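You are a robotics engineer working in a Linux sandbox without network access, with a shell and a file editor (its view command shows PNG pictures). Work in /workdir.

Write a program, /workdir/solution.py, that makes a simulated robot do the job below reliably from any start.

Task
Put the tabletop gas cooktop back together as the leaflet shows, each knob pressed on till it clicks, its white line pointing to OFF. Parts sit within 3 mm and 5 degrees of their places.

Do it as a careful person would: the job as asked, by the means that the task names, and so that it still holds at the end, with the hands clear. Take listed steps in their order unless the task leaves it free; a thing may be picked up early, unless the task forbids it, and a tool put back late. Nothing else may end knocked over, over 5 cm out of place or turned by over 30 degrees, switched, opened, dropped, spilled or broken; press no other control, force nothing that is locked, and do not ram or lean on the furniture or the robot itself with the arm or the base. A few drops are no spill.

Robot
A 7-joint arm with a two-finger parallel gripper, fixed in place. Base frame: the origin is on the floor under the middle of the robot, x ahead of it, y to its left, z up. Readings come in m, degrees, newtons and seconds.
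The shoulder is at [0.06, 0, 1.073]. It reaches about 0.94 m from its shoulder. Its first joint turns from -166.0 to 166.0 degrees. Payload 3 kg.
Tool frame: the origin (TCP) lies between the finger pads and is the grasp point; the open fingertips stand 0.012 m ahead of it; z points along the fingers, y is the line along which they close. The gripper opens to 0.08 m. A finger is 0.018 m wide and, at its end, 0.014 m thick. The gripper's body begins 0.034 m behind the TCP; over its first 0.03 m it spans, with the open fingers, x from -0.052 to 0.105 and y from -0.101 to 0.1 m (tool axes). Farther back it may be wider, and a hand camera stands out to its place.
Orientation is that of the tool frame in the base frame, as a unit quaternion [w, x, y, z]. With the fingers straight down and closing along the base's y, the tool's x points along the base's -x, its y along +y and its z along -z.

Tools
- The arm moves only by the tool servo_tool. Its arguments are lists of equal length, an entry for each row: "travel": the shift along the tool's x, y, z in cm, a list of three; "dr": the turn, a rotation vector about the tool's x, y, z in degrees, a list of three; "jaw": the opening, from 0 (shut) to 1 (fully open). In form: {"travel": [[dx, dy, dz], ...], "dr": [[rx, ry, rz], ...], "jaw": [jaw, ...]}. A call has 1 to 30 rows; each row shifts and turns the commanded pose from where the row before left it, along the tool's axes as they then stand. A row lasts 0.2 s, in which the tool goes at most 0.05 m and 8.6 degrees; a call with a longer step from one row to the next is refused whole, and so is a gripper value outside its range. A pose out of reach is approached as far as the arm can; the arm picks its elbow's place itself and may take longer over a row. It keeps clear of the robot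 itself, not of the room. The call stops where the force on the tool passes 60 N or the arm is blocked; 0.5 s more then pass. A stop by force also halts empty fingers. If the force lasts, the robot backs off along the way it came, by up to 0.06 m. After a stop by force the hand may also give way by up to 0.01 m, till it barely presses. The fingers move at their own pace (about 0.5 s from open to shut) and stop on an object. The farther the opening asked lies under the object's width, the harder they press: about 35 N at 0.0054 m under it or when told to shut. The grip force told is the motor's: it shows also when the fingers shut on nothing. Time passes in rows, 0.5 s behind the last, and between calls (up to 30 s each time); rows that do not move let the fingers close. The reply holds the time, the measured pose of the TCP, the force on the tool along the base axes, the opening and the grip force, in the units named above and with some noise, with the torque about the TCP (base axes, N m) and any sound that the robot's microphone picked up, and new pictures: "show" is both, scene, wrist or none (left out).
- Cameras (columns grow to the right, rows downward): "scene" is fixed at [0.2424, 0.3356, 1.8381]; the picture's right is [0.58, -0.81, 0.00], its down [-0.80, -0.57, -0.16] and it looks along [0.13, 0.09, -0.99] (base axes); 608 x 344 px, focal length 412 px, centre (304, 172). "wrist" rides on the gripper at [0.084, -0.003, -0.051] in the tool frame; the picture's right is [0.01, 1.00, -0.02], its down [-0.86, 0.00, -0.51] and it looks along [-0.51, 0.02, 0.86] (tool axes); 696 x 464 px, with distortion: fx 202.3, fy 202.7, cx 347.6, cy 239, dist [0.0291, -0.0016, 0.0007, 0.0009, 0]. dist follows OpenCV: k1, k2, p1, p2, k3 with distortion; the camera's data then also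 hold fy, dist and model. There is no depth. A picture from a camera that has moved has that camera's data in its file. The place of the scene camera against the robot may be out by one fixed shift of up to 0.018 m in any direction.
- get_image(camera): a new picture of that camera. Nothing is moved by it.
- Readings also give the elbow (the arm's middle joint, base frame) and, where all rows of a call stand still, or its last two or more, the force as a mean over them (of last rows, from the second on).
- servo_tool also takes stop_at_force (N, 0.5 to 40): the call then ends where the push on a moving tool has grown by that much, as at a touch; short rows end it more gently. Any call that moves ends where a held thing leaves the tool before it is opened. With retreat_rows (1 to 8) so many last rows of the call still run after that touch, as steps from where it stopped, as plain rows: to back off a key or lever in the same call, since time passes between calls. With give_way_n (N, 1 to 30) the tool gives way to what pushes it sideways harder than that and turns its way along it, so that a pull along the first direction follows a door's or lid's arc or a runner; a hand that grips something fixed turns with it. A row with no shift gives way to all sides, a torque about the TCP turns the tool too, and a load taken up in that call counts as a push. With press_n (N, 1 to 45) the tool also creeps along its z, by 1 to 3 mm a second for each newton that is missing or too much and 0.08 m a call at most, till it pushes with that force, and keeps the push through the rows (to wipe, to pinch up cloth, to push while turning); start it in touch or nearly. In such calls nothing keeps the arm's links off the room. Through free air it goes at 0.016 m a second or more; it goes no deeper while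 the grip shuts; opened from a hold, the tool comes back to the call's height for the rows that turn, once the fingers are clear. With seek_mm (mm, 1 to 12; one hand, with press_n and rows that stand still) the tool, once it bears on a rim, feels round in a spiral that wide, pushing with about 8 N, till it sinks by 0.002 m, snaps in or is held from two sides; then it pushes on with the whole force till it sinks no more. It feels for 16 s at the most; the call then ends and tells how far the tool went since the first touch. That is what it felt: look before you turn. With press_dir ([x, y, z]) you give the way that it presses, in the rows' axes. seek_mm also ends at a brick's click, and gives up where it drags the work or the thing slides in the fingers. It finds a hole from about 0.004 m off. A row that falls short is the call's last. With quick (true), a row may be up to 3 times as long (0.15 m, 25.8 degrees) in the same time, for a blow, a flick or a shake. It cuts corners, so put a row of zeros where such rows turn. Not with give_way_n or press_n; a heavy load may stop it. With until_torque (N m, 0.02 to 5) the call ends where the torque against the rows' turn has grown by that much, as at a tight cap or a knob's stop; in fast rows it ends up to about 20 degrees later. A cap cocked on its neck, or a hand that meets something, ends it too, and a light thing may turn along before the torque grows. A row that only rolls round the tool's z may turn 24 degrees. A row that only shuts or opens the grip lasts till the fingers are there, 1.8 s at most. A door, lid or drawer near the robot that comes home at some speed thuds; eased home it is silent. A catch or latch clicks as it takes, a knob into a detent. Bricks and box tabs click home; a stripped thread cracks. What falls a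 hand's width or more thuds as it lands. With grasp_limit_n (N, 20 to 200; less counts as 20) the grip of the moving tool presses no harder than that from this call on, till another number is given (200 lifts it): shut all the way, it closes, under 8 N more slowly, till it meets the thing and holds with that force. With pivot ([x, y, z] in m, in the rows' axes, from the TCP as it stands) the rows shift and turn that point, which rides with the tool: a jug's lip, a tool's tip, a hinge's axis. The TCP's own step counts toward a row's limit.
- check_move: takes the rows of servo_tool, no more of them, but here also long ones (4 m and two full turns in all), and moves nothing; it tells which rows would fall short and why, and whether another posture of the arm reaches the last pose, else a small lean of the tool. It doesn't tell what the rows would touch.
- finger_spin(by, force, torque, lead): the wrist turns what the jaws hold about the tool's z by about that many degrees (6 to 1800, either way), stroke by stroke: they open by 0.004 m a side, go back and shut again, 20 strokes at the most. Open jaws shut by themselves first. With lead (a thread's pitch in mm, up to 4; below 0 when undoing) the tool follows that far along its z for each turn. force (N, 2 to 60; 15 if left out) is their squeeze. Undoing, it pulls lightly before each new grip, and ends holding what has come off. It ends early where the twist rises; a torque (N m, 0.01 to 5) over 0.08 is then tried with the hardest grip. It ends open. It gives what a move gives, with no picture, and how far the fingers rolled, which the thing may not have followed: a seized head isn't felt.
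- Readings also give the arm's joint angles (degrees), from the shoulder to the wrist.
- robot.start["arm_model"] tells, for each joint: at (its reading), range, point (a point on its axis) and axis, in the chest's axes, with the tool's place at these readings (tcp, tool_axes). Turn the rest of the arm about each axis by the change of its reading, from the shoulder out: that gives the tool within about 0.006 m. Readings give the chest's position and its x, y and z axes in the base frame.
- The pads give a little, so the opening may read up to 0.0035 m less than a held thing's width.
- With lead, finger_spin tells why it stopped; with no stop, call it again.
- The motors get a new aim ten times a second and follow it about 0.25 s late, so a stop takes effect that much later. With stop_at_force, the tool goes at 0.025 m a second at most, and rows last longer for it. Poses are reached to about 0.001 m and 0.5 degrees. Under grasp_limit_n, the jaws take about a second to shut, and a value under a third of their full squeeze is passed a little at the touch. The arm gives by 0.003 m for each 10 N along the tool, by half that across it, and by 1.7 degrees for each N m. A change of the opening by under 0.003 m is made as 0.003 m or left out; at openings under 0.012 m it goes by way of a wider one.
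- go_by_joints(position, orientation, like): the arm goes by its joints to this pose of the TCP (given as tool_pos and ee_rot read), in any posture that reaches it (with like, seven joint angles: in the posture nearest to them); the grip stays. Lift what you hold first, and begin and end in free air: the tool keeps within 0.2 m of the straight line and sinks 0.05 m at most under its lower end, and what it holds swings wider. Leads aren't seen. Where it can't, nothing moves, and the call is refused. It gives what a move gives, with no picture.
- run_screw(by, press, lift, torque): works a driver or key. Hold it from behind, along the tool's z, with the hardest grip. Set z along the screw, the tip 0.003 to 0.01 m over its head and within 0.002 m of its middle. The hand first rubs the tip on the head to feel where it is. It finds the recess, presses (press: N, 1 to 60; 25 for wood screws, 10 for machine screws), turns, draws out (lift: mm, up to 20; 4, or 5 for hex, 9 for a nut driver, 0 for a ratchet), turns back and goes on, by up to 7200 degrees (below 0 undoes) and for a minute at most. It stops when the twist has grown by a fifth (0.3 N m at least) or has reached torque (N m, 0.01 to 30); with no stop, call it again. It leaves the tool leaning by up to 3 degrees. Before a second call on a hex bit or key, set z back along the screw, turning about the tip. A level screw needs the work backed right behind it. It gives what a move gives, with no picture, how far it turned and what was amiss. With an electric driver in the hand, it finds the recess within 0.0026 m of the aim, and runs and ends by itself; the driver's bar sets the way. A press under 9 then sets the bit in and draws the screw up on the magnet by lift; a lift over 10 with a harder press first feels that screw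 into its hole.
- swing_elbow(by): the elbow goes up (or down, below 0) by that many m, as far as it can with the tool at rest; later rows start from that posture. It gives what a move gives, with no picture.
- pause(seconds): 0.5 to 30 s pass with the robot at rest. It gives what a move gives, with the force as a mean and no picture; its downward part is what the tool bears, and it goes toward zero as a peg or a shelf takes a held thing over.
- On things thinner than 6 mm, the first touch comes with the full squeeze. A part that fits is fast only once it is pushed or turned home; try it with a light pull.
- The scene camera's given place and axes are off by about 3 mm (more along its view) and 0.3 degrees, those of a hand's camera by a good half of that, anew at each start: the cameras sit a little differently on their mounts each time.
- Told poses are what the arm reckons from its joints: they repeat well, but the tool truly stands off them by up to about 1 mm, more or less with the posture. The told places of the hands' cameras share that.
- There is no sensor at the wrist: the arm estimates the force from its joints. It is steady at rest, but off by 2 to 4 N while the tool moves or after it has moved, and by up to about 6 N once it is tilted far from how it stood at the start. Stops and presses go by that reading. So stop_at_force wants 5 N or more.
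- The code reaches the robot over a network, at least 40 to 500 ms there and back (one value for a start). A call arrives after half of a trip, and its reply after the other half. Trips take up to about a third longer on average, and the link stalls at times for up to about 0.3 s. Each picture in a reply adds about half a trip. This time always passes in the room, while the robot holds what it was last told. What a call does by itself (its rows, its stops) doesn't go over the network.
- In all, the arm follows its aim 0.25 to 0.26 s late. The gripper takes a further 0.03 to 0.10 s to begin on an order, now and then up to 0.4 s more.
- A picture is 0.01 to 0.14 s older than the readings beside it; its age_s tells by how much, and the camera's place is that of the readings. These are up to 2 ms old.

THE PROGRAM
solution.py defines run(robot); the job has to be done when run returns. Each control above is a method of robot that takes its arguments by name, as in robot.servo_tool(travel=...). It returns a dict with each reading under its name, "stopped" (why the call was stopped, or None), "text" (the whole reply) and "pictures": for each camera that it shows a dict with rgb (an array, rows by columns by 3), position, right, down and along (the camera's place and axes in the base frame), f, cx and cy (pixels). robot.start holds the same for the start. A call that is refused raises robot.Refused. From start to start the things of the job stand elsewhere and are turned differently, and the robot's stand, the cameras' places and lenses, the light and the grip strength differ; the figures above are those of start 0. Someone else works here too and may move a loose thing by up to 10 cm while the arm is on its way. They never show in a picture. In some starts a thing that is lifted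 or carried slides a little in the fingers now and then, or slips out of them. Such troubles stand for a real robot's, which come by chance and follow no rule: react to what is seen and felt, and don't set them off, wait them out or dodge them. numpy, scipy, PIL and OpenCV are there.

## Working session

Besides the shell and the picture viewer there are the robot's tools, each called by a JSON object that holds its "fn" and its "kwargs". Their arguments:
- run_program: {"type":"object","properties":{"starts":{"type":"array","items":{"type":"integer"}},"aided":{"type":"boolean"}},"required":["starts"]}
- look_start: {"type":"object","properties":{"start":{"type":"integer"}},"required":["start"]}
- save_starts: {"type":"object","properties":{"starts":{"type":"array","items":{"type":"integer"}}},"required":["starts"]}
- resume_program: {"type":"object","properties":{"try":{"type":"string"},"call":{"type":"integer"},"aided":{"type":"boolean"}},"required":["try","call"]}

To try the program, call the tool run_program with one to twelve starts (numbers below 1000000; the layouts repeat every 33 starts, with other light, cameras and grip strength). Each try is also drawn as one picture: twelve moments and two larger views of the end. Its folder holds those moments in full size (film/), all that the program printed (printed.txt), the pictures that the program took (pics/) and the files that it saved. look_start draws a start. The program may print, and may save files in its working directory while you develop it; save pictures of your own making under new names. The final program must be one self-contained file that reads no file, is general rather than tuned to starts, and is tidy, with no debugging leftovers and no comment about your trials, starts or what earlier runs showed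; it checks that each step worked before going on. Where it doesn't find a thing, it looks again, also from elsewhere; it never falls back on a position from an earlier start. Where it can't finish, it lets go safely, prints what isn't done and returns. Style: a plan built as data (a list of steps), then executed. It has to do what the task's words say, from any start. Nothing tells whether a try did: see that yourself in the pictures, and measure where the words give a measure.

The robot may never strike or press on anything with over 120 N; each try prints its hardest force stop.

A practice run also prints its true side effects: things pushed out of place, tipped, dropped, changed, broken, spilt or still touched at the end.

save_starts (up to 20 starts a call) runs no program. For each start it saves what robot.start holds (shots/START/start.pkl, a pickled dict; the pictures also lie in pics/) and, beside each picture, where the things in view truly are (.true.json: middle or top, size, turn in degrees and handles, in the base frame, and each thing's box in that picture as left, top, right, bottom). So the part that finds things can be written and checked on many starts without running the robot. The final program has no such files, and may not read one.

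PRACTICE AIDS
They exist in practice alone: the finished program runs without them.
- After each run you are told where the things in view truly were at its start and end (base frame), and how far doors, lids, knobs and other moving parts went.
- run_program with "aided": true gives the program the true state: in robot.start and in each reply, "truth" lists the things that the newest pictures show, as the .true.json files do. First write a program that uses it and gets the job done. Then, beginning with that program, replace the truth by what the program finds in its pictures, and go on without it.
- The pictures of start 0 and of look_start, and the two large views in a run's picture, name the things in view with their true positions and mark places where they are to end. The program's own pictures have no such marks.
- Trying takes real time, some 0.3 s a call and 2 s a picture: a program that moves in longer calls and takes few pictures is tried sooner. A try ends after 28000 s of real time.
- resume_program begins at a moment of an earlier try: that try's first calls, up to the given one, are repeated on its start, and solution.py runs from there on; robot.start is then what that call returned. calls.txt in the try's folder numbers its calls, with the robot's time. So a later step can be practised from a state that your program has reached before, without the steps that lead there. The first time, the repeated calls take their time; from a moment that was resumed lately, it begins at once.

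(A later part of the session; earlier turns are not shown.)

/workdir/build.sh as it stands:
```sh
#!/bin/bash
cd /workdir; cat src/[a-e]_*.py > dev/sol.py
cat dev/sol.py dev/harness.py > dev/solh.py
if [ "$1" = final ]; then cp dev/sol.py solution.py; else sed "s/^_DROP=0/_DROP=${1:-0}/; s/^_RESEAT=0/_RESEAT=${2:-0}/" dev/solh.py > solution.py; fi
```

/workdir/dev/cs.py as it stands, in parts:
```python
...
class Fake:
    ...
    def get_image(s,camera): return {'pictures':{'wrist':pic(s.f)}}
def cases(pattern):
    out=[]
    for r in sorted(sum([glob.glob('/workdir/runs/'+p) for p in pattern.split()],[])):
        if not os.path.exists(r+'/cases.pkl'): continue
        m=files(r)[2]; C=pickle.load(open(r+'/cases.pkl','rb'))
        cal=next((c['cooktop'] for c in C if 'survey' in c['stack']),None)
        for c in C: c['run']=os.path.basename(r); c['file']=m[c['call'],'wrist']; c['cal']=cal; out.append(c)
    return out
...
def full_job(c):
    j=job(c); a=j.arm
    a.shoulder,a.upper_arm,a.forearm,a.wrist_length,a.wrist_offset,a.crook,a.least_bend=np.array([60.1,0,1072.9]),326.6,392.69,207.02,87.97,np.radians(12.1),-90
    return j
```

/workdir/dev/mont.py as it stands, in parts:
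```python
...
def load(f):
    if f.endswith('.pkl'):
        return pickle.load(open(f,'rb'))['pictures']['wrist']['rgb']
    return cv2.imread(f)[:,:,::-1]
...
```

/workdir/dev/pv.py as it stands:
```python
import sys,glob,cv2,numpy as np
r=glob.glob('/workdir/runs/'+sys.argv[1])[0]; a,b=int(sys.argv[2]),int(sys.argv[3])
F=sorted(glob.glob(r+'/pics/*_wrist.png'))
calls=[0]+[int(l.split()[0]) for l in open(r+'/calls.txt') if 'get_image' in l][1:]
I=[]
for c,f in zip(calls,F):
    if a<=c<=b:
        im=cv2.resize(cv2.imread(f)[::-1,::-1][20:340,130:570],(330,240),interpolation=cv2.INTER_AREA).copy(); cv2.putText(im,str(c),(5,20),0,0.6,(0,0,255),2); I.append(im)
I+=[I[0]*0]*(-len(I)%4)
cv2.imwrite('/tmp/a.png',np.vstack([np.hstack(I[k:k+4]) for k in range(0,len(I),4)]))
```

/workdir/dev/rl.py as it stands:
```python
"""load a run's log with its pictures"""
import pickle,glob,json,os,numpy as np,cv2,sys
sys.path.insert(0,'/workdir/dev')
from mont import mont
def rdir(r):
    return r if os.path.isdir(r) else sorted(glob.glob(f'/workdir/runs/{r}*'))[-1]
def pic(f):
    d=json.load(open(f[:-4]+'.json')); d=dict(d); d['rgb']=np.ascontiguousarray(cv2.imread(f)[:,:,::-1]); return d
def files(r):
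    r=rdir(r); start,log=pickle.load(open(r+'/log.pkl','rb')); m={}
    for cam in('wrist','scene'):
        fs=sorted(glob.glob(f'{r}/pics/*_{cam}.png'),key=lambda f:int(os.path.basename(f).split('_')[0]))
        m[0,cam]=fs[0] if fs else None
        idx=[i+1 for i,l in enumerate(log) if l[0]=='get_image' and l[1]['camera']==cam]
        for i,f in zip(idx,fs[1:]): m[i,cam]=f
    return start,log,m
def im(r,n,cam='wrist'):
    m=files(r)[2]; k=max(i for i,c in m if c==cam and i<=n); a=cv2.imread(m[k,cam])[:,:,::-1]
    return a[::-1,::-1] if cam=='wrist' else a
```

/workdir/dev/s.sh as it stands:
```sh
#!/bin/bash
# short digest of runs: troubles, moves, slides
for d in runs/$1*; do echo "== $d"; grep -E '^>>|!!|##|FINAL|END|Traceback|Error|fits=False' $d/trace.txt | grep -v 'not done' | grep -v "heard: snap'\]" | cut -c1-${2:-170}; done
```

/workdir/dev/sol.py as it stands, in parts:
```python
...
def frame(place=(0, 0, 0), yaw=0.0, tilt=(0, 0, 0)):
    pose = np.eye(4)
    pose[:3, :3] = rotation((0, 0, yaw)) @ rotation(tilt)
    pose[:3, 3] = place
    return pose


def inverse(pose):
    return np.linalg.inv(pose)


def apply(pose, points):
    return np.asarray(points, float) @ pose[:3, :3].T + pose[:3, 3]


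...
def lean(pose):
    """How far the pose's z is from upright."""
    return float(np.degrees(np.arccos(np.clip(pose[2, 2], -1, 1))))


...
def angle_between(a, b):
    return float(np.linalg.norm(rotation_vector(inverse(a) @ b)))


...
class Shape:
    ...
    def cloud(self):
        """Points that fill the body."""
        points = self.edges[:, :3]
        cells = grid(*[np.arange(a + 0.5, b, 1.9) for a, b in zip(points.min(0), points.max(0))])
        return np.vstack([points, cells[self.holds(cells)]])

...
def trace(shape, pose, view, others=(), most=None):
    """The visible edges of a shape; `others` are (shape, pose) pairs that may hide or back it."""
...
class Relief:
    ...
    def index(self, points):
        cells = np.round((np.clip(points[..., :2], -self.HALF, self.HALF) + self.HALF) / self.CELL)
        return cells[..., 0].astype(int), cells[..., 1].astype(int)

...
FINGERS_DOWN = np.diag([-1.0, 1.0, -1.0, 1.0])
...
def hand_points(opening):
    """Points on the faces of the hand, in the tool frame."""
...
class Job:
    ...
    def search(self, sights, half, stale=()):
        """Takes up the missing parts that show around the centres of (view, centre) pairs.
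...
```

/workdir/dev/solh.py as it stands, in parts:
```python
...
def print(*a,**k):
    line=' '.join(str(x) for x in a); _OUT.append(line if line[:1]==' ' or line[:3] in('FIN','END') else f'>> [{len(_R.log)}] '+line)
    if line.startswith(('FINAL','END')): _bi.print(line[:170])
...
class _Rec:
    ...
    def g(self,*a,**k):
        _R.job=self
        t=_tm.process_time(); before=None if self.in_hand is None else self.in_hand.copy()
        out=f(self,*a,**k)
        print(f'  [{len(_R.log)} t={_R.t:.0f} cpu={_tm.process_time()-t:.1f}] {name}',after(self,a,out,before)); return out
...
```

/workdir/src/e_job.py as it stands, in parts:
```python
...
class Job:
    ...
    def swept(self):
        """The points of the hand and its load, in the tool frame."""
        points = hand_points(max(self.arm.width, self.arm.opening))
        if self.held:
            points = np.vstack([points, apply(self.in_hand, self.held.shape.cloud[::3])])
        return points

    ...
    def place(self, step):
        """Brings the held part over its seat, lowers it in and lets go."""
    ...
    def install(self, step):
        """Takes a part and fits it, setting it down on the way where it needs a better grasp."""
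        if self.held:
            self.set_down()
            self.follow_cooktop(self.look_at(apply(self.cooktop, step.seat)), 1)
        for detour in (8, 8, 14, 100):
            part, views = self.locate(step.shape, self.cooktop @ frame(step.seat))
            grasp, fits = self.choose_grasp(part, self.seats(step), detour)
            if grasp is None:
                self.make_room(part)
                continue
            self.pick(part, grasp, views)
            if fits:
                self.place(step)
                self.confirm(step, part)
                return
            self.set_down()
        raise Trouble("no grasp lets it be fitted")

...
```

```bash
cd /workdir; ./build.sh final; tail -n +14 runs/060*/trace.txt | cut -c1-220; head -20 runs/060*/trace.txt | cut -c1-200
```

```text
      cooktop knob 0.65 at [212.9 -32.8  -2.2] yaw -100 lean 7.2 ERR [-19.4  45.8  48.9] tilt 7.2/0 dyaw 7.6
  [26 t=151 cpu=0.1] measure small drip bowl True 0.92 at [ 335.1 -175.6  -49.7] yaw 101 lean 0.1 ERR [-0.3  0.1  1.3] tilt 0.1/0
  [26 t=151 cpu=0.3] choose_grasp w=3 cost 0.0 fits=True at [50.6 13.6 17.5] twist -35 tilt 0 slack 223
  [29 t=165 cpu=0.1] measure small drip bowl True 0.86 at [ 335.1 -175.4  -50. ] yaw 101 lean 0.6 ERR [0.  0.2 1.1] tilt 0.6/0
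  [34 t=171 cpu=0.1] check_hold w=3.7 score 0.86 d=[ 0.5 -0.  -0.9] r=[-0.3  0.4  0. ] ERR [0.5 0.5 1.4] tilt 0.4/0 at [ 334.6 -175.   -24.7] yaw 101 lean 0.3
      [35] ## servo_tool {} ['stopped in row 2: the held thing left the tool; the commanded pose is now the measured one'] [2.1, -0.1, 0.2] 0.0
>> [35] small bowl: the arm was stopped: stopped in row 2: the held thing left the tool; the commanded pose is now the measured one
      [36] ## servo_tool {} ['stopped in row 1: the held thing left the tool; the commanded pose is now the measured one'] [2.2, -0.1, 0.2] 0.0
  [39 t=177 cpu=0.6] measure small drip bowl True 0.99 at [ 314.2 -143.1  -49.6] yaw 101 lean 0.3 ERR [-0.4  0.5  1.5] tilt 0.3/0
  [39 t=177 cpu=0.2] choose_grasp w=3 cost 0.0 fits=True at [ -0.  -52.4  17.5] twist 45 tilt 0 slack 200
  [42 t=182 cpu=0.1] measure small drip bowl True 0.88 at [ 314.1 -142.9  -49.2] yaw 101 lean 0.1 ERR [-0.1  0.5  1.8] tilt 0.1/0
  [47 t=188 cpu=0.1] check_hold w=3.4 score 0.79 d=[ 0.6 -0.1  0.1] r=[ 0.2  0.  -0. ] ERR [-0.7 -0.2  1. ] tilt 0.3/0 at [ 314.  -143.5  -25. ] yaw 101 lean 0.3
  [50 t=192 cpu=0.1] check_hold w=3.4 score 0.77 d=[ 0.  -0.   0.2] r=[0.1 0.1 0. ] ERR [-0.1  0.1  1.6] tilt 0.1/0 at [114.8  30.3  37.6] yaw 75 lean 0.1
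  [52 t=193 cpu=0.1] check_hold w=3.4 score 0.76 d=[ 0.  -0.1 -0. ] r=[ 0.  0. -0.] ERR [-0.7  0.5  1.1] tilt 0.1/0 at [115.3  30.8  21.1] yaw 75 lean 0.1
  [52 t=193 cpu=0.0] aim goal [-0.  0.] off [ 0.6 -0.6 21.6] twist -4 slack 146
  [56 t=199 cpu=0.0] lower True [ 0.4 -0.7  0.8] [-0.2  0.3  0.6] [-0.2  0.4  0.6]
  [56] release at [114.7  29.5   0.5] yaw 75 lean 0.1 F [0.2, -1.0, 0.8]
  [61 t=204 cpu=0.0] seen_cooktop 1 views [-0.6 -0.1] yaw -0.05
  [61 t=204 cpu=0.1] sits small drip bowl True 0.97 off [-0.2  0.5  0. ] ERR [0.  0.1 1. ] tilt 0.0/0
FINAL BAD 0.5/-1 0.5/-1 210.2/-58 278.9/-58 277.1/-72 188.1/-72 219.9/-51/y-0 264.2/-51/y-0 310.4/-53/y-108 224.8/-53/y-108 clicks 0
END cpu 35 calls 63 t 206 fmax 4
  [5 t=93 cpu=3.0] find_cooktop [685.4 -91.  785.2] -101.02
  [16 t=118 cpu=0.1] feel_plate 789.0 seen 788.0 true z 788
  [16 t=118 cpu=0.7] calibrate [682.  -88.4 789. ] -100.99 cam [ 1.7 -0.9 -3.3] [-0.3 -0.3 -0.6]/10deg
  [23 t=127 cpu=17.9] survey leaflet at [-66.9 166.6 -58. ] yaw 3 lean 0.0
      small drip bowl 1.00 at [ 336.  -175.9  -49.3] yaw 101 lean 0.1 ERR [-0.7 -0.7  1.8] tilt 0.1/0
      large burner cap 1.00 at [  73.6 -181.2  -48.7] yaw 100 lean 0.1 ERR [0.1 0.9 1.8] tilt 0.1/0
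      small burner cap 1.00 at [ 135.3 -157.1  -49.3] yaw 101 lean 0.1 ERR [0.  0.8 1.2] tilt 0.1/0
      small pan support 0.98 at [373.2  89.6 -49.2] yaw 90 lean 0.2 ERR [-0.3 -0.8  1.8] tilt 0.2/0 dyaw -0.0
      large pan support 0.98 at [-325.8   42.4  -50.2] yaw -180 lean 0.2 ERR [-0.2  1.4  0.7] tilt 0.2/0 dyaw 0.0
      cooktop knob 0.94 at [-440.8  -99.5  -50.2] yaw 117 lean 0.1 ERR [-0.6  1.3  1.1] tilt 0.1/0 dyaw 1.6
      large drip bowl 0.77 at [-105.5   29.7    0.5] yaw 101 lean 0.2 ERR [-0.8  0.4  1.6] tilt 0.2/0
      large burner head 0.71 at [-159.2 -173.5  -50.4] yaw 102 lean 0.2 ERR [0.  0.9 0.6] tilt 0.2/0
      small burner head 0.69 at [ -91.2 -160.   -47.8] yaw -89 lean 13.7 ERR [0.2 0.6 2.9] tilt 13.7/0
      cooktop knob 0.65 at [212.9 -32.8  -2.2] yaw -100 lean 7.2 ERR [-19.4  45.8  48.9] tilt 7.2/0 dyaw 7.6
  [26 t=151 cpu=0.1] measure small drip bowl True 0.92 at [ 335.1 -175.6  -49.7] yaw 101 lean 0.1 ERR [-0.3  0.1  1.3] tilt 0.1/0
  [26 t=151 cpu=0.3] choose_grasp w=3 cost 0.0 fits=True at [50.6 13.6 17.5] twist -35 tilt 0 slack 223
  [29 t=165 cpu=0.1] measure small drip bowl True 0.86 at [ 335.1 -175.4  -50. ] yaw 101 lean 0.6 ERR [0.  0.2 1.1] tilt 0.6/0
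  [34 t=171 cpu=0.1] check_hold w=3.7 score 0.86 d=[ 0.5 -0.  -0.9] r=[-0.3  0.4  0. ] ERR [0.5 0.5 1.4] tilt 0.4/0 at [ 334.6 -175.   -24.7] yaw 101 lean 0.3
      [35] ## servo_tool {} ['stopped in row 2: the held thing left the tool; the commanded pose is now the measured one'] [2.1, -0.1, 0.2] 0.0
>> [35] small bowl: the arm was stopped: stopped in row 2: the held thing left the tool; the commanded pose is now the measured one
```

```bash
cd /workdir/dev; python - <<'EOF'
from cs import *
st,log=pickle.load(open('/workdir/runs/059_start430/log.pkl','rb'))
C=cases('059_start430'); c=[c for c in C if c['call']==162][0]; j=full_job(c)
for i in range(159,172):
    n,kw,o=log[i]
    if 'tool_pos' in o:
        j.arm.reading=o; p=j.arm.pose
        print(i+1,n,len(kw['jaw']),{k:v for k,v in kw.items() if k not in('travel','dr','jaw')},apply(inverse(j.cooktop),p[:3,3]),'tilt',round(lean(p@FINGERS_DOWN)),o['contact_force'],o['ft_torque'],o['width'],o['stopped'] and o['stopped'][:40])
print(apply(inverse(j.cooktop),j.leaflets[0][:3,3]))
EOF
python pv.py 059_start430 155 180; cd ..; grep -h -B1 -A1 'check_hold w=[67].*SLIDE' runs/0[345]*/trace.txt | grep -c SLIDE; grep -H 'choose_grasp w=\(7\|1[45]\|2[23]\) cost \([3-9]\|1.\)' runs/0[45]*/trace.txt | cut -c1-150
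```

```text
160 servo_tool 1 {} [-280.32   -2.03    1.93] tilt 10 [-1.4, 2.0, 0.7] [-0.12, -0.19, -0.07] 0.0069 None
161 servo_tool 4 {} [-280.26   -2.25   27.33] tilt 10 [-2.0, 2.6, -4.5] [-0.42, -0.29, -0.12] 0.0069 None
163 servo_tool 3 {} [-280.18   -2.98  107.93] tilt 10 [-1.9, 1.0, -5.1] [-0.47, -0.23, 0.0] 0.0067 None
164 servo_tool 8 {} [-59.48 -15.17 108.02] tilt 21 [-0.5, 1.4, -1.9] [-0.56, -0.05, -0.09] 0.0069 None
165 servo_tool 2 {'stop_at_force': 12} [-58.46 -15.14 107.82] tilt 22 [-2.8, -0.8, -2.0] [-0.2, -0.17, -0.07] 0.0069 stopped in row 2: the force on the tool 
166 servo_tool 1 {} [-58.73 -14.89 108.12] tilt 22 [-3.1, -1.4, -0.5] [-0.27, -0.19, -0.13] 0.0069 None
167 servo_tool 9 {} [-275.34 -125.03  104.22] tilt 21 [0.3, 1.5, -5.2] [-0.41, -0.05, -0.07] 0.0069 None
168 servo_tool 6 {'stop_at_force': 12} [-275.57 -125.19   25.32] tilt 21 [0.7, 0.7, -0.7] [-0.03, 0.1, -0.07] 0.0069 None
170 servo_tool 2 {'stop_at_force': 12} [-276.97 -122.71   10.22] tilt 30 [-0.9, 0.4, -0.3] [-0.32, -0.07, -0.2] 0.0069 None
171 servo_tool 9 {'stop_at_force': 7.0} [-277.28 -122.15    3.22] tilt 30 [-0.5, 1.1, 1.1] [-0.28, -0.08, -0.19] 0.0069 stopped in row 9: the force on the tool 
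172 servo_tool 1 {} [-277.35 -122.55    3.12] tilt 30 [-0.4, 2.2, 0.6] [-0.35, -0.09, -0.19] 0.0139 None
[-13.74 189.68 -58.  ]
12
runs/043_start105/trace.txt:  [205 t=279 cpu=0.1] choose_grasp w=7 cost 3.8 fits=True at [-21.4  21.4  54.9] twist -33 tilt 30 slack 19
runs/043_start166/trace.txt:  [165 t=255 cpu=0.1] choose_grasp w=7 cost 3.8 fits=True at [-44.6 -44.6  51.4] twist 18 tilt 10 slack 17
runs/043_start237/trace.txt:  [184 t=289 cpu=0.1] choose_grasp w=7 cost 3.8 fits=True at [-21.4  21.4  54.9] twist -33 tilt 30 slack 19
runs/045_start270/trace.txt:  [199 t=258 cpu=0.1] choose_grasp w=7 cost 3.8 fits=True at [-21.4  21.4  54.9] twist -33 tilt 30 slack 19
runs/046_start206/trace.txt:  [212 t=314 cpu=0.1] choose_grasp w=7 cost 3.8 fits=True at [-44.6 -44.6  51.4] twist 21 tilt 10 slack 11
runs/047_start331/trace.txt:  [242 t=354 cpu=0.1] choose_grasp w=7 cost 3.8 fits=True at [-44.6 -44.6  51.4] twist 17 tilt 10 slack 17
runs/048_start404/trace.txt:  [174 t=312 cpu=0.1] choose_grasp w=7 cost 3.8 fits=True at [-44.6 -44.6  51.4] twist 21 tilt 10 slack 11
runs/048_start406/trace.txt:  [165 t=289 cpu=0.1] choose_grasp w=7 cost 3.8 fits=True at [-26.4 -26.4  54.9] twist 199 tilt 30 slack 19
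runs/048_start406/trace.txt:  [190 t=338 cpu=0.1] choose_grasp w=7 cost 6.8 fits=True at [-38.2  38.2  52.9] twist 140 tilt 30 slack 16
runs/048_start411/trace.txt:  [189 t=284 cpu=0.1] choose_grasp w=7 cost 3.8 fits=True at [-21.4  21.4  54.9] twist -41 tilt 26 slack 17
runs/049_start430/trace.txt:  [156 t=211 cpu=0.1] choose_grasp w=7 cost 3.8 fits=True at [-44.6 -44.6  51.4] twist 17 tilt 10 slack 18
runs/049_start435/trace.txt:  [181 t=255 cpu=0.1] choose_grasp w=7 cost 3.8 fits=True at [-21.4  21.4  54.9] twist -33 tilt 30 slack 19
runs/050_start496/trace.txt:  [158 t=235 cpu=0.1] choose_grasp w=7 cost 3.8 fits=True at [-44.6 -44.6  51.4] twist 17 tilt 10 slack 17
runs/050_start510/trace.txt:  [188 t=316 cpu=0.1] choose_grasp w=7 cost 3.8 fits=True at [-21.4  21.4  54.9] twist -41 tilt 26 slack 17
runs/055_start59/trace.txt:  [362 t=449 cpu=0.1] choose_grasp w=7 cost 3.8 fits=True at [-21.4  21.4  54.9] twist 31 tilt 30 slack 15
runs/056_start92/trace.txt:  [192 t=260 cpu=0.1] choose_grasp w=7 cost 3.8 fits=True at [-21.4 -21.4  54.9] twist 31 tilt 30 slack 16
runs/059_start430/trace.txt:  [155 t=218 cpu=0.1] choose_grasp w=7 cost 3.8 fits=True at [-44.6 -44.6  51.4] twist 17 tilt 10 slack 17
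runs/059_start76/trace.txt:  [160 t=237 cpu=0.1] choose_grasp w=7 cost 3.8 fits=True at [-26.4 -26.4  54.9] twist 199 tilt 30 slack 20
runs/059_start76/trace.txt:  [184 t=281 cpu=0.1] choose_grasp w=7 cost 6.8 fits=True at [-38.2  38.2  52.9] twist 140 tilt 30 slack 16
```

View /tmp/a.png

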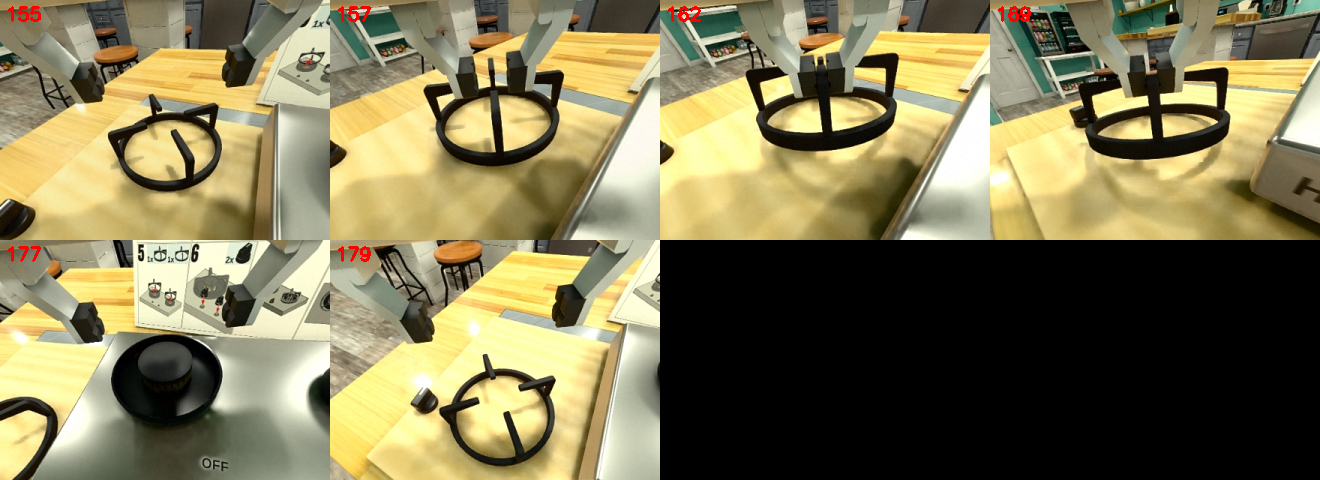

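```bash
cd /workdir; grep -H '^>>.*force on the tool changed' runs/0[345]*/trace.txt | cut -c1-110; grep -h 'force on the tool changed' runs/05[127]*/printed.txt | cut -c1-100; cat > solution.py <<'EOF'
import numpy as np
def show(tag, r):
    b = [(t['centre'],t['tilt'],t['foot_top_z']) for t in r.get("truth", []) if "large pan" in str(t.get("name", ""))]
    print(tag, r.get("tool_pos"), r.get("contact_force"), r.get("stopped"), b)
def run(robot):
    show("start", robot.start)
    from scipy.spatial.transform import Rotation
    w, x, y, z = robot.start["ee_rot"]
    R = Rotation.from_quat([x, y, z, w]).as_matrix()
    show("img", robot.get_image(camera="wrist"))
    d = R.T @ np.array([0, 0, -0.4])
    for i in range(3):
        r = robot.servo_tool(travel=[d.tolist()], dr=[[0, 0, 0]], jaw=[0], show="wrist")
        show("move", r)
EOF
```

```text
runs/031_start70/trace.txt:>> [352] left knob: the arm was stopped: stopped in row 3: the force on the tool ch
runs/031_start70/trace.txt:>> [379] left knob: the arm was stopped: stopped in row 2: the force on the tool ch
runs/031_start70/trace.txt:>> [414] left knob: the arm was stopped: stopped in row 2: the force on the tool ch
runs/031_start70/trace.txt:>> [449] left knob: the arm was stopped: stopped in row 3: the force on the tool ch
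runs/031_start70/trace.txt:>> [484] left knob: the arm was stopped: stopped in row 2: the force on the tool ch
runs/049_start430/trace.txt:>> [166] large pan support: the arm was stopped: stopped in row 2: the force on th
runs/059_start430/trace.txt:>> [165] large pan support: the arm was stopped: stopped in row 2: the force on th
```

{"fn": "resume_program", "kwargs": {"try": "059_start430", "call": 164, "aided": true}}

```text
start 430: the program ran to its end; ended at 232 s after 4 calls; force stops 0; side effects: hob support large is still touched; picture: runs/061_start430/film.png
truly, at the start (base frame, m): large drip bowl middle [0.574, 0.509, 0.76], turned -80.0 degrees; large burner head middle [0.523, 0.333, 0.761], turned -12.0 degrees; large burner cap middle [0.605, 0.126, 0.758], turned -26.0 degrees; large pan support middle [0.747, 0.549, 0.777], turned -80.0 degrees; small drip bowl middle [0.682, -0.246, 0.76], turned -70.0 degrees; small burner head middle [0.602, 0.038, 0.761], turned 104.0 degrees; small burner cap middle [0.565, 0.252, 0.758], turned -114.0 degrees; small pan support middle [0.916, -0.176, 0.777], turned -124.0 degrees; cooktop knob middle [0.569, 0.624, 0.764], turned -72.0 degrees; cooktop knob middle [0.708, -0.149, 0.764], turned 111.0 degrees
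truly, at the end (base frame, m): large drip bowl middle [0.772, 0.33, 0.81], turned -44.0 degrees; large burner cap middle [0.771, 0.329, 0.829], turned 1.0 degrees; large pan support middle [0.766, 0.322, 0.857], turned -79.0 degrees; small drip bowl middle [0.808, 0.113, 0.81], turned -31.0 degrees; small burner cap middle [0.808, 0.112, 0.829], turned -134.0 degrees; small pan support middle [0.916, -0.176, 0.777], turned -124.0 degrees; cooktop knob middle [0.569, 0.624, 0.764], turned -72.0 degrees; cooktop knob middle [0.708, -0.149, 0.764], turned 111.0 degrees; tabletop gas cooktop middle [0.763, 0.222, 0.784], turned -80.0 degrees; cooktop board middle [0.718, 0.214, 0.747], turned -80.0 degrees; cooktop leaflet middle [1.036, 0.269, 0.875], turned -87.0 degrees
start [0.7346, 0.2772, 0.9095] [-0.5, 1.4, -1.9] None [([0.763, 0.319, 0.859], 24, [0.794, 0.923])]
img None None None [([0.764, 0.319, 0.859], 24, [0.793, 0.924])]
move [0.7351, 0.2771, 0.9095] [-3.3, -0.1, 1.1] None [([0.764, 0.319, 0.858], 23, [0.794, 0.923])]
move [0.7348, 0.2766, 0.9088] [-7.0, -1.4, 7.3] None [([0.764, 0.319, 0.858], 23, [0.794, 0.922])]
move [0.7352, 0.2771, 0.9041] [-3.1, -1.6, 4.4] None [([0.766, 0.322, 0.858], 19, [0.8, 0.915])]
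```

```bash
cd /workdir; ./build.sh final; ls runs | tail -1
```

```text
061_start430
```

```bash
cd /workdir; python - <<'EOF'
import re,glob,numpy as np
rows=[]
for f in sorted(glob.glob('runs/0[3456]*/trace.txt')):
    L=open(f).read().split('\n'); name=None; g=None
    for i,l in enumerate(L):
        m=re.search(r'measure (.*?) True',l)
        if m: name=m.group(1)
        if 'choose_grasp w' in l: g=l[l.index('w='):]; k=0
        m=re.search(r'check_hold .* r=\[(.*?)\]',l)
        if m and g:
            r=np.linalg.norm([float(x) for x in m.group(1).split()]); rows.append((name,k,r,f.split('/')[1],g[:70],re.search(r'tilt (\S+)',l) and re.search(r'tilt (\S+)',l).group(1))); k+=1
print(len(rows), sum(r[1]==0 for r in rows))
for r in sorted(rows):
    if r[2]>3: print(r[0],r[1],round(r[2],1),*r[3:])
EOF
```

```text
3468 1316
cooktop knob 1 7.6 031_start76 w=33 cost 2.5 fits=False at [ 0.  0. 25.] twist 84 tilt 0 slack 61 1.4/0
large drip bowl 1 3.9 046_start281 w=3 cost 0.0 fits=True at [-31.2  54.   17.5] twist 0 tilt 0 slack 196 3.8/4
large pan support 0 10.9 049_start430 w=7 cost 3.8 fits=True at [-44.6 -44.6  51.4] twist 17 tilt 10 slack 1 10.8/11
large pan support 0 11.4 059_start430 w=7 cost 3.8 fits=True at [-44.6 -44.6  51.4] twist 17 tilt 10 slack 1 11.0/11
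large pan support 1 3.0 050_start514 w=7 cost 0.0 fits=True at [-25.3 -25.3  52. ] twist 26 tilt 0 slack 61 3.1/3
large pan support 1 8.9 049_start430 w=7 cost 3.8 fits=True at [-44.6 -44.6  51.4] twist 17 tilt 10 slack 1 8.7/9
large pan support 1 9.5 059_start430 w=7 cost 3.8 fits=True at [-44.6 -44.6  51.4] twist 17 tilt 10 slack 1 9.9/10
small burner head 0 4.6 046_start135 w=43 cost 46.0 fits=False at [2.2 0.6 3.7] twist 153 tilt 48 slack 392 175.6/180
small burner head 1 4.5 046_start135 w=43 cost 46.0 fits=False at [2.2 0.6 3.7] twist 153 tilt 48 slack 392 92.7/92
small pan support 1 4.0 050_start508 w=7 cost 0.0 fits=True at [-20.4  20.4  52. ] twist -5 tilt 0 slack 46 4.2/4
small pan support 1 4.1 048_start411 w=7 cost 3.8 fits=True at [-21.4  21.4  54.9] twist -41 tilt 26 slack  4.2/4
small pan support 1 4.4 046_start281 w=7 cost 0.0 fits=True at [ 20.4 -20.4  52. ] twist -6 tilt 0 slack 31 4.5/4
small pan support 3 3.7 048_start411 w=7 cost 3.8 fits=True at [-21.4  21.4  54.9] twist -41 tilt 26 slack  4.3/4
```

```bash
cd /workdir; python - <<'EOF'
p='src/e_job.py'; s=open(p).read()
def rep(old,new):
    global s
    assert s.count(old)==1,old; s=s.replace(old,new)
rep('''        """The points of the hand and its load, in the tool frame."""
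        points = hand_points(max(self.arm.width, self.arm.opening))
        if self.held:
            points = np.vstack([points, apply(self.in_hand, self.held.shape.cloud[::3])])
''','''        """The points of the hand and its load in the tool frame, with room for a slide to go on."""
        points = hand_points(max(self.arm.width, self.arm.opening))
        if self.held:
            load = apply(self.in_hand, self.held.shape.cloud[::3])
            slide = self.in_hand @ inverse(self.as_taken)
            points = np.vstack([points, load, apply(slide @ slide, load[::3])])
''')
rep('''        for detour in (8, 8, 14, 100):
''','''        for detour, sag in ((8, 7), (8, 7), (14, 14), (100, 90)):
''')
rep('''            if fits:
                self.place(step)
''','''            if fits and angle_between(self.in_hand, self.as_taken) < sag:
                self.place(step)
''')
open(p,'w').write(s)
EOF
./build.sh
```

```text
(no output)
```

{"fn": "run_program", "kwargs": {"starts": [430,411,135], "aided": true}}

```text
start 430: the program ran to its end; ended at 394 s after 290 calls; force stops 0; side effects: none; picture: runs/062_start430/film.png
truly, at the start (base frame, m): large drip bowl middle [0.574, 0.509, 0.76], turned -80.0 degrees; large burner head middle [0.523, 0.333, 0.761], turned -12.0 degrees; large burner cap middle [0.605, 0.126, 0.758], turned -26.0 degrees; large pan support middle [0.747, 0.549, 0.777], turned -80.0 degrees; small drip bowl middle [0.682, -0.246, 0.76], turned -70.0 degrees; small burner head middle [0.602, 0.038, 0.761], turned 104.0 degrees; small burner cap middle [0.565, 0.252, 0.758], turned -114.0 degrees; small pan support middle [0.916, -0.176, 0.777], turned -124.0 degrees; cooktop knob middle [0.569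, 0.624, 0.764], turned -72.0 degrees; cooktop knob middle [0.708, -0.149, 0.764], turned 111.0 degrees
truly, at the end (base frame, m): large drip bowl middle [0.772, 0.33, 0.81], turned -41.0 degrees; large burner head middle [0.772, 0.33, 0.818], turned 57.0 degrees; large burner cap middle [0.772, 0.33, 0.829], turned 1.0 degrees; large pan support middle [0.772, 0.331, 0.827], turned 10.0 degrees; small drip bowl middle [0.809, 0.114, 0.81], turned -30.0 degrees; small burner head middle [0.809, 0.112, 0.818], turned 104.0 degrees; small burner cap middle [0.809, 0.113, 0.829], turned -163.0 degrees; small pan support middle [0.809, 0.112, 0.827], turned -170.0 degrees; cooktop knob middle [0.665, 0.251, 0.816], turned -80.0 degrees; cooktop knob middle [0.681, 0.162, 0.816], turned -80.0 degrees; tabletop gas cooktop middle [0.764, 0.222, 0.784], turned -80.0 degrees; cooktop board middle [0.718, 0.214, 0.747], turned -80.0 degrees; cooktop leaflet middle [1.036, 0.269, 0.875], turned -87.0 degrees
FINAL OK 0.8/-0 1.1/-0 0.8/-0 1.1/-0 0.8/-1 0.5/-1 1.4/-0/y0 1.1/-0/y0 0.3/-1/y0 0.7/-1/y0 clicks 2
END cpu 35 calls 290 t 394 fmax 33

start 411: the program ran to its end; ended at 506 s after 327 calls; force stops 0; side effects: none; picture: runs/062_start411/film.png
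truly, at the start (base frame, m): large drip bowl middle [0.185, 0.609, 0.759], turned -46.0 degrees; large burner head middle [0.261, 0.475, 0.76], turned 99.0 degrees; large burner cap middle [0.417, 0.308, 0.758], turned -51.0 degrees; large pan support middle [0.306, 0.739, 0.776], turned -46.0 degrees; small drip bowl middle [0.736, 0.035, 0.756], turned -29.0 degrees; small burner head middle [0.496, 0.25, 0.76], turned 163.0 degrees; small burner cap middle [0.355, 0.359, 0.758], turned -90.0 degrees; small pan support middle [0.866, 0.275, 0.775], turned 113.0 degrees; cooktop knob middle [0.088, 0.677, 0.763], turned 17.0 degrees; cooktop knob middle [0.73, 0.364, 0.763], turned -170.0 degrees; tabletop gas cooktop middle [0.502, 0.477, 0.783], turned -46.0 degrees; cooktop board middle [0.469, 0.445, 0.746], turned -46.0 degrees
truly, at the end (base frame, m): large drip bowl middle [0.449, 0.572, 0.809], turned -34.0 degrees; large burner head middle [0.448, 0.571, 0.817], turned -176.0 degrees; large burner cap middle [0.449, 0.571, 0.829], turned -67.0 degrees; large pan support middle [0.449, 0.571, 0.826], turned -46.0 degrees; small drip bowl middle [0.601, 0.413, 0.809], turned -31.0 degrees; small burner head middle [0.601, 0.411, 0.817], turned 171.0 degrees; small burner cap middle [0.602, 0.412, 0.829], turned -73.0 degrees; small pan support middle [0.601, 0.413, 0.826], turned 133.0 degrees; cooktop knob middle [0.467, 0.381, 0.815], turned -47.0 degrees; cooktop knob middle [0.405, 0.446, 0.815], turned -46.0 degrees; tabletop gas cooktop middle [0.503, 0.477, 0.783], turned -46.0 degrees; cooktop board middle [0.469, 0.445, 0.746], turned -46.0 degrees
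FINAL OK 1.5/-0 1.1/-0 0.2/-0 1.6/-0 1.2/-0 1.9/-0 1.2/-0/y0 1.1/-0/y-1 0.8/-1/y0 0.6/-1/y-1 clicks 2
END cpu 66 calls 327 t 505 fmax 35

start 135: the program ran to its end; ended at 429 s after 295 calls; force stops 0; side effects: none; picture: runs/062_start135/film.png
truly, at the start (base frame, m): large drip bowl middle [0.089, 0.601, 0.751], turned -40.0 degrees; large burner head middle [0.348, 0.341, 0.752], turned -51.0 degrees; large burner cap middle [0.168, 0.465, 0.75], turned -36.0 degrees; large pan support middle [0.195, 0.743, 0.768], turned -40.0 degrees; small drip bowl middle [0.616, 0.217, 0.751], turned -142.0 degrees; small burner head middle [0.264, 0.403, 0.752], turned 36.0 degrees; small burner cap middle [0.406, 0.267, 0.75], turned 58.0 degrees; small pan support middle [0.71, 0.311, 0.768], turned 166.0 degrees; cooktop knob middle [-0.02, 0.703, 0.752], turned -134.0 degrees; cooktop knob middle [0.705, 0.157, 0.755], turned -132.0 degrees
truly, at the end (base frame, m): large drip bowl middle [0.356, 0.592, 0.801], turned -17.0 degrees; large burner head middle [0.356, 0.593, 0.809], turned 16.0 degrees; large burner cap middle [0.356, 0.593, 0.821], turned -29.0 degrees; large pan support middle [0.356, 0.592, 0.818], turned -40.0 degrees; small drip bowl middle [0.525, 0.451, 0.801], turned -137.0 degrees; small burner head middle [0.525, 0.451, 0.809], turned 34.0 degrees; small burner cap middle [0.525, 0.451, 0.821], turned 76.0 degrees; small pan support middle [0.525, 0.451, 0.818], turned 140.0 degrees; cooktop knob middle [0.326, 0.463, 0.808], turned -40.0 degrees; cooktop knob middle [0.395, 0.406, 0.808], turned -40.0 degrees; tabletop gas cooktop middle [0.42, 0.505, 0.775], turned -40.0 degrees; cooktop board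 middle [0.39, 0.47, 0.738], turned -40.0 degrees; cooktop leaflet middle [0.521, 0.774, 0.867], turned -32.0 degrees
FINAL OK 0.4/-1 0.4/-1 1.2/-1 0.4/-1 1.2/-0 0.4/-0 0.4/-1/y-0 0.4/-1/y-0 0.2/-0/y-0 0.8/-0/y-0 clicks 2
END cpu 48 calls 295 t 429 fmax 20
```

```bash
cd /workdir; ./build.sh final; dev/s.sh 062 200; grep -n -A16 'measure large pan support' runs/062_start430/trace.txt | head -20 | cut -c1-200
```

```text
== runs/062_start135
      [68] !!MOVED large burner head [0.348, 0.341, 0.752] 0 -> [0.32, 0.352, 0.752] 0
>> [70] large burner head: it has been moved
      [154] ## servo_tool {} ['stopped in row 3: the held thing left the tool; the commanded pose is now the measured one'] [-0.2, 0.6, -1.3] 0.0
>> [154] small burner cap: the arm was stopped: stopped in row 3: the held thing left the tool; the commanded pose is now the measured one
  [166 t=251 cpu=0.1] check_hold w=42.6 score 0.74 d=[ 2.   0.4 -1.9] r=[-0.  -0.3  0. ] ERR [-1.9 -1.1  3.1] tilt 0.4/0 at [ 153.5 -191.8  -22.1] yaw 44 lean 0.4 !!SLIDE
  [169 t=255 cpu=0.0] check_hold w=42.6 score 0.76 d=[-2.3 -0.2  2.8] r=[ 0.1  0.3 -0. ] ERR [-0.2 -0.3  0.4] tilt 0.4/1 at [115.6  32.7  48.2] yaw 60 lean 0.4 !!SLIDE
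  [193 t=284 cpu=0.1] check_hold w=6.8 score 0.96 d=[ 2.1 -0.1  2.3] r=[ 0.1  2.1 -0.1] ERR [-0.5 -0.9 -0.1] tilt 2.2/3 dyaw 0.0 at [-103.1   28.    37.4] yaw 90 lean 2.2 !!SLIDE
  [216 t=314 cpu=0.1] check_hold w=6.8 score 0.97 d=[-3.8 -0.1  3.1] r=[-0.  -4.6 -0.1] ERR [-0.5 -0.3  0.5] tilt 4.8/5 dyaw 0.2 at [117.5  33.4  36. ] yaw 90 lean 4.8 !!SLIDE
  [242 t=353 cpu=0.1] check_hold w=12.2 score 0.86 d=[-1.  -0.   2.6] r=[-0.1  0.1 -0.1] ERR [-0.9 -0.4 -0.6] tilt 0.4/1 dyaw -0.2 at [-45.6 -88.9  33.5] yaw -0 lean 0.3 !!SLIDE
FINAL OK 0.4/-1 0.4/-1 1.2/-1 0.4/-1 1.2/-0 0.4/-0 0.4/-1/y-0 0.4/-1/y-0 0.2/-0/y-0 0.8/-0/y-0 clicks 2
END cpu 48 calls 295 t 429 fmax 20
== runs/062_start411
      [65] ## servo_tool {} ['stopped in row 3: the held thing left the tool; the commanded pose is now the measured one'] [0.5, -1.6, 0.1] 0.0
>> [65] small drip bowl: the arm was stopped: stopped in row 3: the held thing left the tool; the commanded pose is now the measured one
  [196 t=316 cpu=0.1] check_hold w=6.8 score 0.97 d=[ 2.9 -0.   2.6] r=[ 0.1  3.6 -0. ] ERR [-0.   0.2  0.2] tilt 3.6/4 dyaw -0.1 at [-103.    28.3   37. ] yaw 90 lean 3.6 !!SLIDE
  [236 t=375 cpu=0.6] choose_grasp w=21 cost 2.5 fits=False at [ 0.  0. 25.] twist 86 tilt 0 slack 38
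FINAL OK 1.5/-0 1.1/-0 0.2/-0 1.6/-0 1.2/-0 1.9/-0 1.2/-0/y0 1.1/-0/y-1 0.8/-1/y0 0.6/-1/y-1 clicks 2
END cpu 66 calls 327 t 505 fmax 35
== runs/062_start430
  [163 t=222 cpu=0.2] check_hold w=7.0 score 0.98 d=[11.6  0.4  9.3] r=[ 0.2 10.9  0.1] ERR [-0.3 -0.1  1.1] tilt 11.0/11 dyaw -1.1 at [-317.3   34.6  -35.9] yaw 89 lean 11.0 !!SLIDE
  [167 t=232 cpu=0.2] check_hold w=6.9 score 0.96 d=[12.5  0.   7.3] r=[-0.  10.3  0. ] ERR [-0.3  0.1  0.9] tilt 10.2/10 dyaw -0.8 at [-313.5 -136.3  -37.1] yaw 90 lean 10.2 !!SLIDE
FINAL OK 0.8/-0 1.1/-0 0.8/-0 1.1/-0 0.8/-1 0.5/-1 1.4/-0/y0 1.1/-0/y0 0.3/-1/y0 0.7/-1/y0 clicks 2
END cpu 35 calls 290 t 394 fmax 33
81:  [156 t=214 cpu=0.1] measure large pan support True 0.95 at [-324.9   42.6  -49.6] yaw 90 lean 0.0 ERR [-0.5 -0.3  0.8] tilt 0.0/0 dyaw -0.3
82-  [156 t=214 cpu=0.1] choose_grasp w=7 cost 3.8 fits=True at [-44.6 -44.6  51.4] twist 17 tilt 10 slack 17
83:  [158 t=216 cpu=0.2] measure large pan support True 0.96 at [-324.9   42.5  -49.6] yaw 90 lean 0.1 ERR [-0.6 -0.4  0.8] tilt 0.1/0 dyaw -0.3
84-  [163 t=222 cpu=0.2] check_hold w=7.0 score 0.98 d=[11.6  0.4  9.3] r=[ 0.2 10.9  0.1] ERR [-0.3 -0.1  1.1] tilt 11.0/11 dyaw -1.1 at [-317.3   34.6  -35.9] yaw 89 lean 11.0 !!SLIDE
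85-  [167 t=232 cpu=0.2] check_hold w=6.9 score 0.96 d=[12.5  0.   7.3] r=[-0.  10.3  0. ] ERR [-0.3  0.1  0.9] tilt 10.2/10 dyaw -0.8 at [-313.5 -136.3  -37.1] yaw 90 lean 10.2 !!SLIDE
86-  [169] release at [-320.4 -129.7  -49.5] yaw 90 lean 0.1 F [0.1, 0.3, 2.7]
87:  [175 t=243 cpu=0.1] measure large pan support True 0.97 at [-320.2 -129.6  -49.9] yaw 90 lean 0.0 ERR [-0.4 -0.   0.6] tilt 0.0/0 dyaw -0.3
88-  [175 t=243 cpu=0.2] choose_grasp w=7 cost 0.0 fits=True at [25.3 25.3 52. ] twist 9 tilt 0 slack 39
89:  [178 t=245 cpu=0.2] measure large pan support True 0.97 at [-320.4 -129.7  -49.8] yaw 90 lean 0.1 ERR [-0.6  0.2  0.6] tilt 0.1/0 dyaw -0.3
90-  [183 t=251 cpu=0.1] check_hold w=6.7 score 0.99 d=[-0.1  0.6 -0.3] r=[ 0.1 -0.1  0. ] ERR [-0.4  0.4  0.4] tilt 0.4/0 dyaw -0.4 at [-320.9 -130.3  -26. ] yaw 90 lean 0.4
91-  [187 t=257 cpu=0.1] check_hold w=6.7 score 0.96 d=[-0.1 -0.   0.1] r=[ 0.1 -0.1  0.1] ERR [ 0.8 -0.2  0.9] tilt 0.2/0 dyaw -0.1 at [-105.9   30.6   40.4] yaw -180 lean 0.2
92-  [189 t=259 cpu=0.1] check_hold w=6.7 score 0.96 d=[-0.  0.  0.] r=[-0. -0. -0.] ERR [ 0.2 -0.1  1. ] tilt 0.2/0 dyaw -0.1 at [-106.1   30.    22.5] yaw -180 lean 0.2
93-  [189 t=259 cpu=0.0] aim goal [0. 0.] off [-0.5  1.2 22.2] twist 118 slack 40
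94-  [191 t=263 cpu=0.0] lower True [0.1 0.  0.7]
95-  [191] release at [-105.3   30.2    0.6] yaw -180 lean 0.2 F [-2.1, 1.1, -2.1]
96-  [196 t=271 cpu=0.1] seen_cooktop 1 views [-0.3 -0.2] yaw 0.16
97-  [196 t=271 cpu=0.6] sits large pan support True 0.95 off [-0.8  0.3  0. ] ERR [ 0.4 -0.3  0.4] tilt 0.0/0 dyaw 0.1
98-  [199 t=276 cpu=0.1] measure small pan support True 0.98 at [418.1  86.4 -49.6] yaw 136 lean 0.3 ERR [-0.6 -0.3  0.8] tilt 0.3/0 dyaw 0.1
99-  [199 t=276 cpu=0.1] choose_grasp w=7 cost 2.0 fits=True at [-21.1  21.1  54.4] twist 23 tilt 20 slack 14
100-  [201 t=278 cpu=0.2] measure small pan support True 0.99 at [418.3  86.5 -50. ] yaw 136 lean 0.3 ERR [-0.5 -0.5  0.5] tilt 0.3/0 dyaw 0.1
```

```bash
cd /workdir; ./build.sh final; cp solution.py dev/final_v11.py; rm -rf dev/src_v11; cp -r src dev/src_v11; awk 'length>110' solution.py; grep -nE 'open\(|truth|pickle|harness' solution.py; python -m pyflakes solution.py 2>&1 | head; diff dev/final_v10.py solution.py
```

```text
python3.13: No module named pyflakes
1222c1222
<         """The points of the hand and its load, in the tool frame."""
---
>         """The points of the hand and its load in the tool frame, with room for a slide to go on."""
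1225c1225,1227
<             points = np.vstack([points, apply(self.in_hand, self.held.shape.cloud[::3])])
---
>             load = apply(self.in_hand, self.held.shape.cloud[::3])
>             slide = self.in_hand @ inverse(self.as_taken)
>             points = np.vstack([points, load, apply(slide @ slide, load[::3])])
1420a1423,1427
>     def edge_risk(self, part, tool):
>         """What speaks against a grasp near the table's edge: a part that slips swings toward the fingers."""
>         swung = apply(inverse(self.cooktop), (2 * tool - part.pose)[:3, 3])
>         return max(0.0, TABLE_FRONT + 125 - swung[1]) / 25
> 
1460c1467
<                 cost = grasp.cost + self.strain(tool, points, relief)
---
>                 cost = grasp.cost + self.strain(tool, points, relief) + self.edge_risk(part, tool)
1770c1777
<         for detour in (8, 8, 14, 100):
---
>         for detour, sag in ((8, 7), (8, 7), (14, 14), (100, 90)):
1777c1784
<             if fits:
---
>             if fits and angle_between(self.in_hand, self.as_taken) < sag:
```

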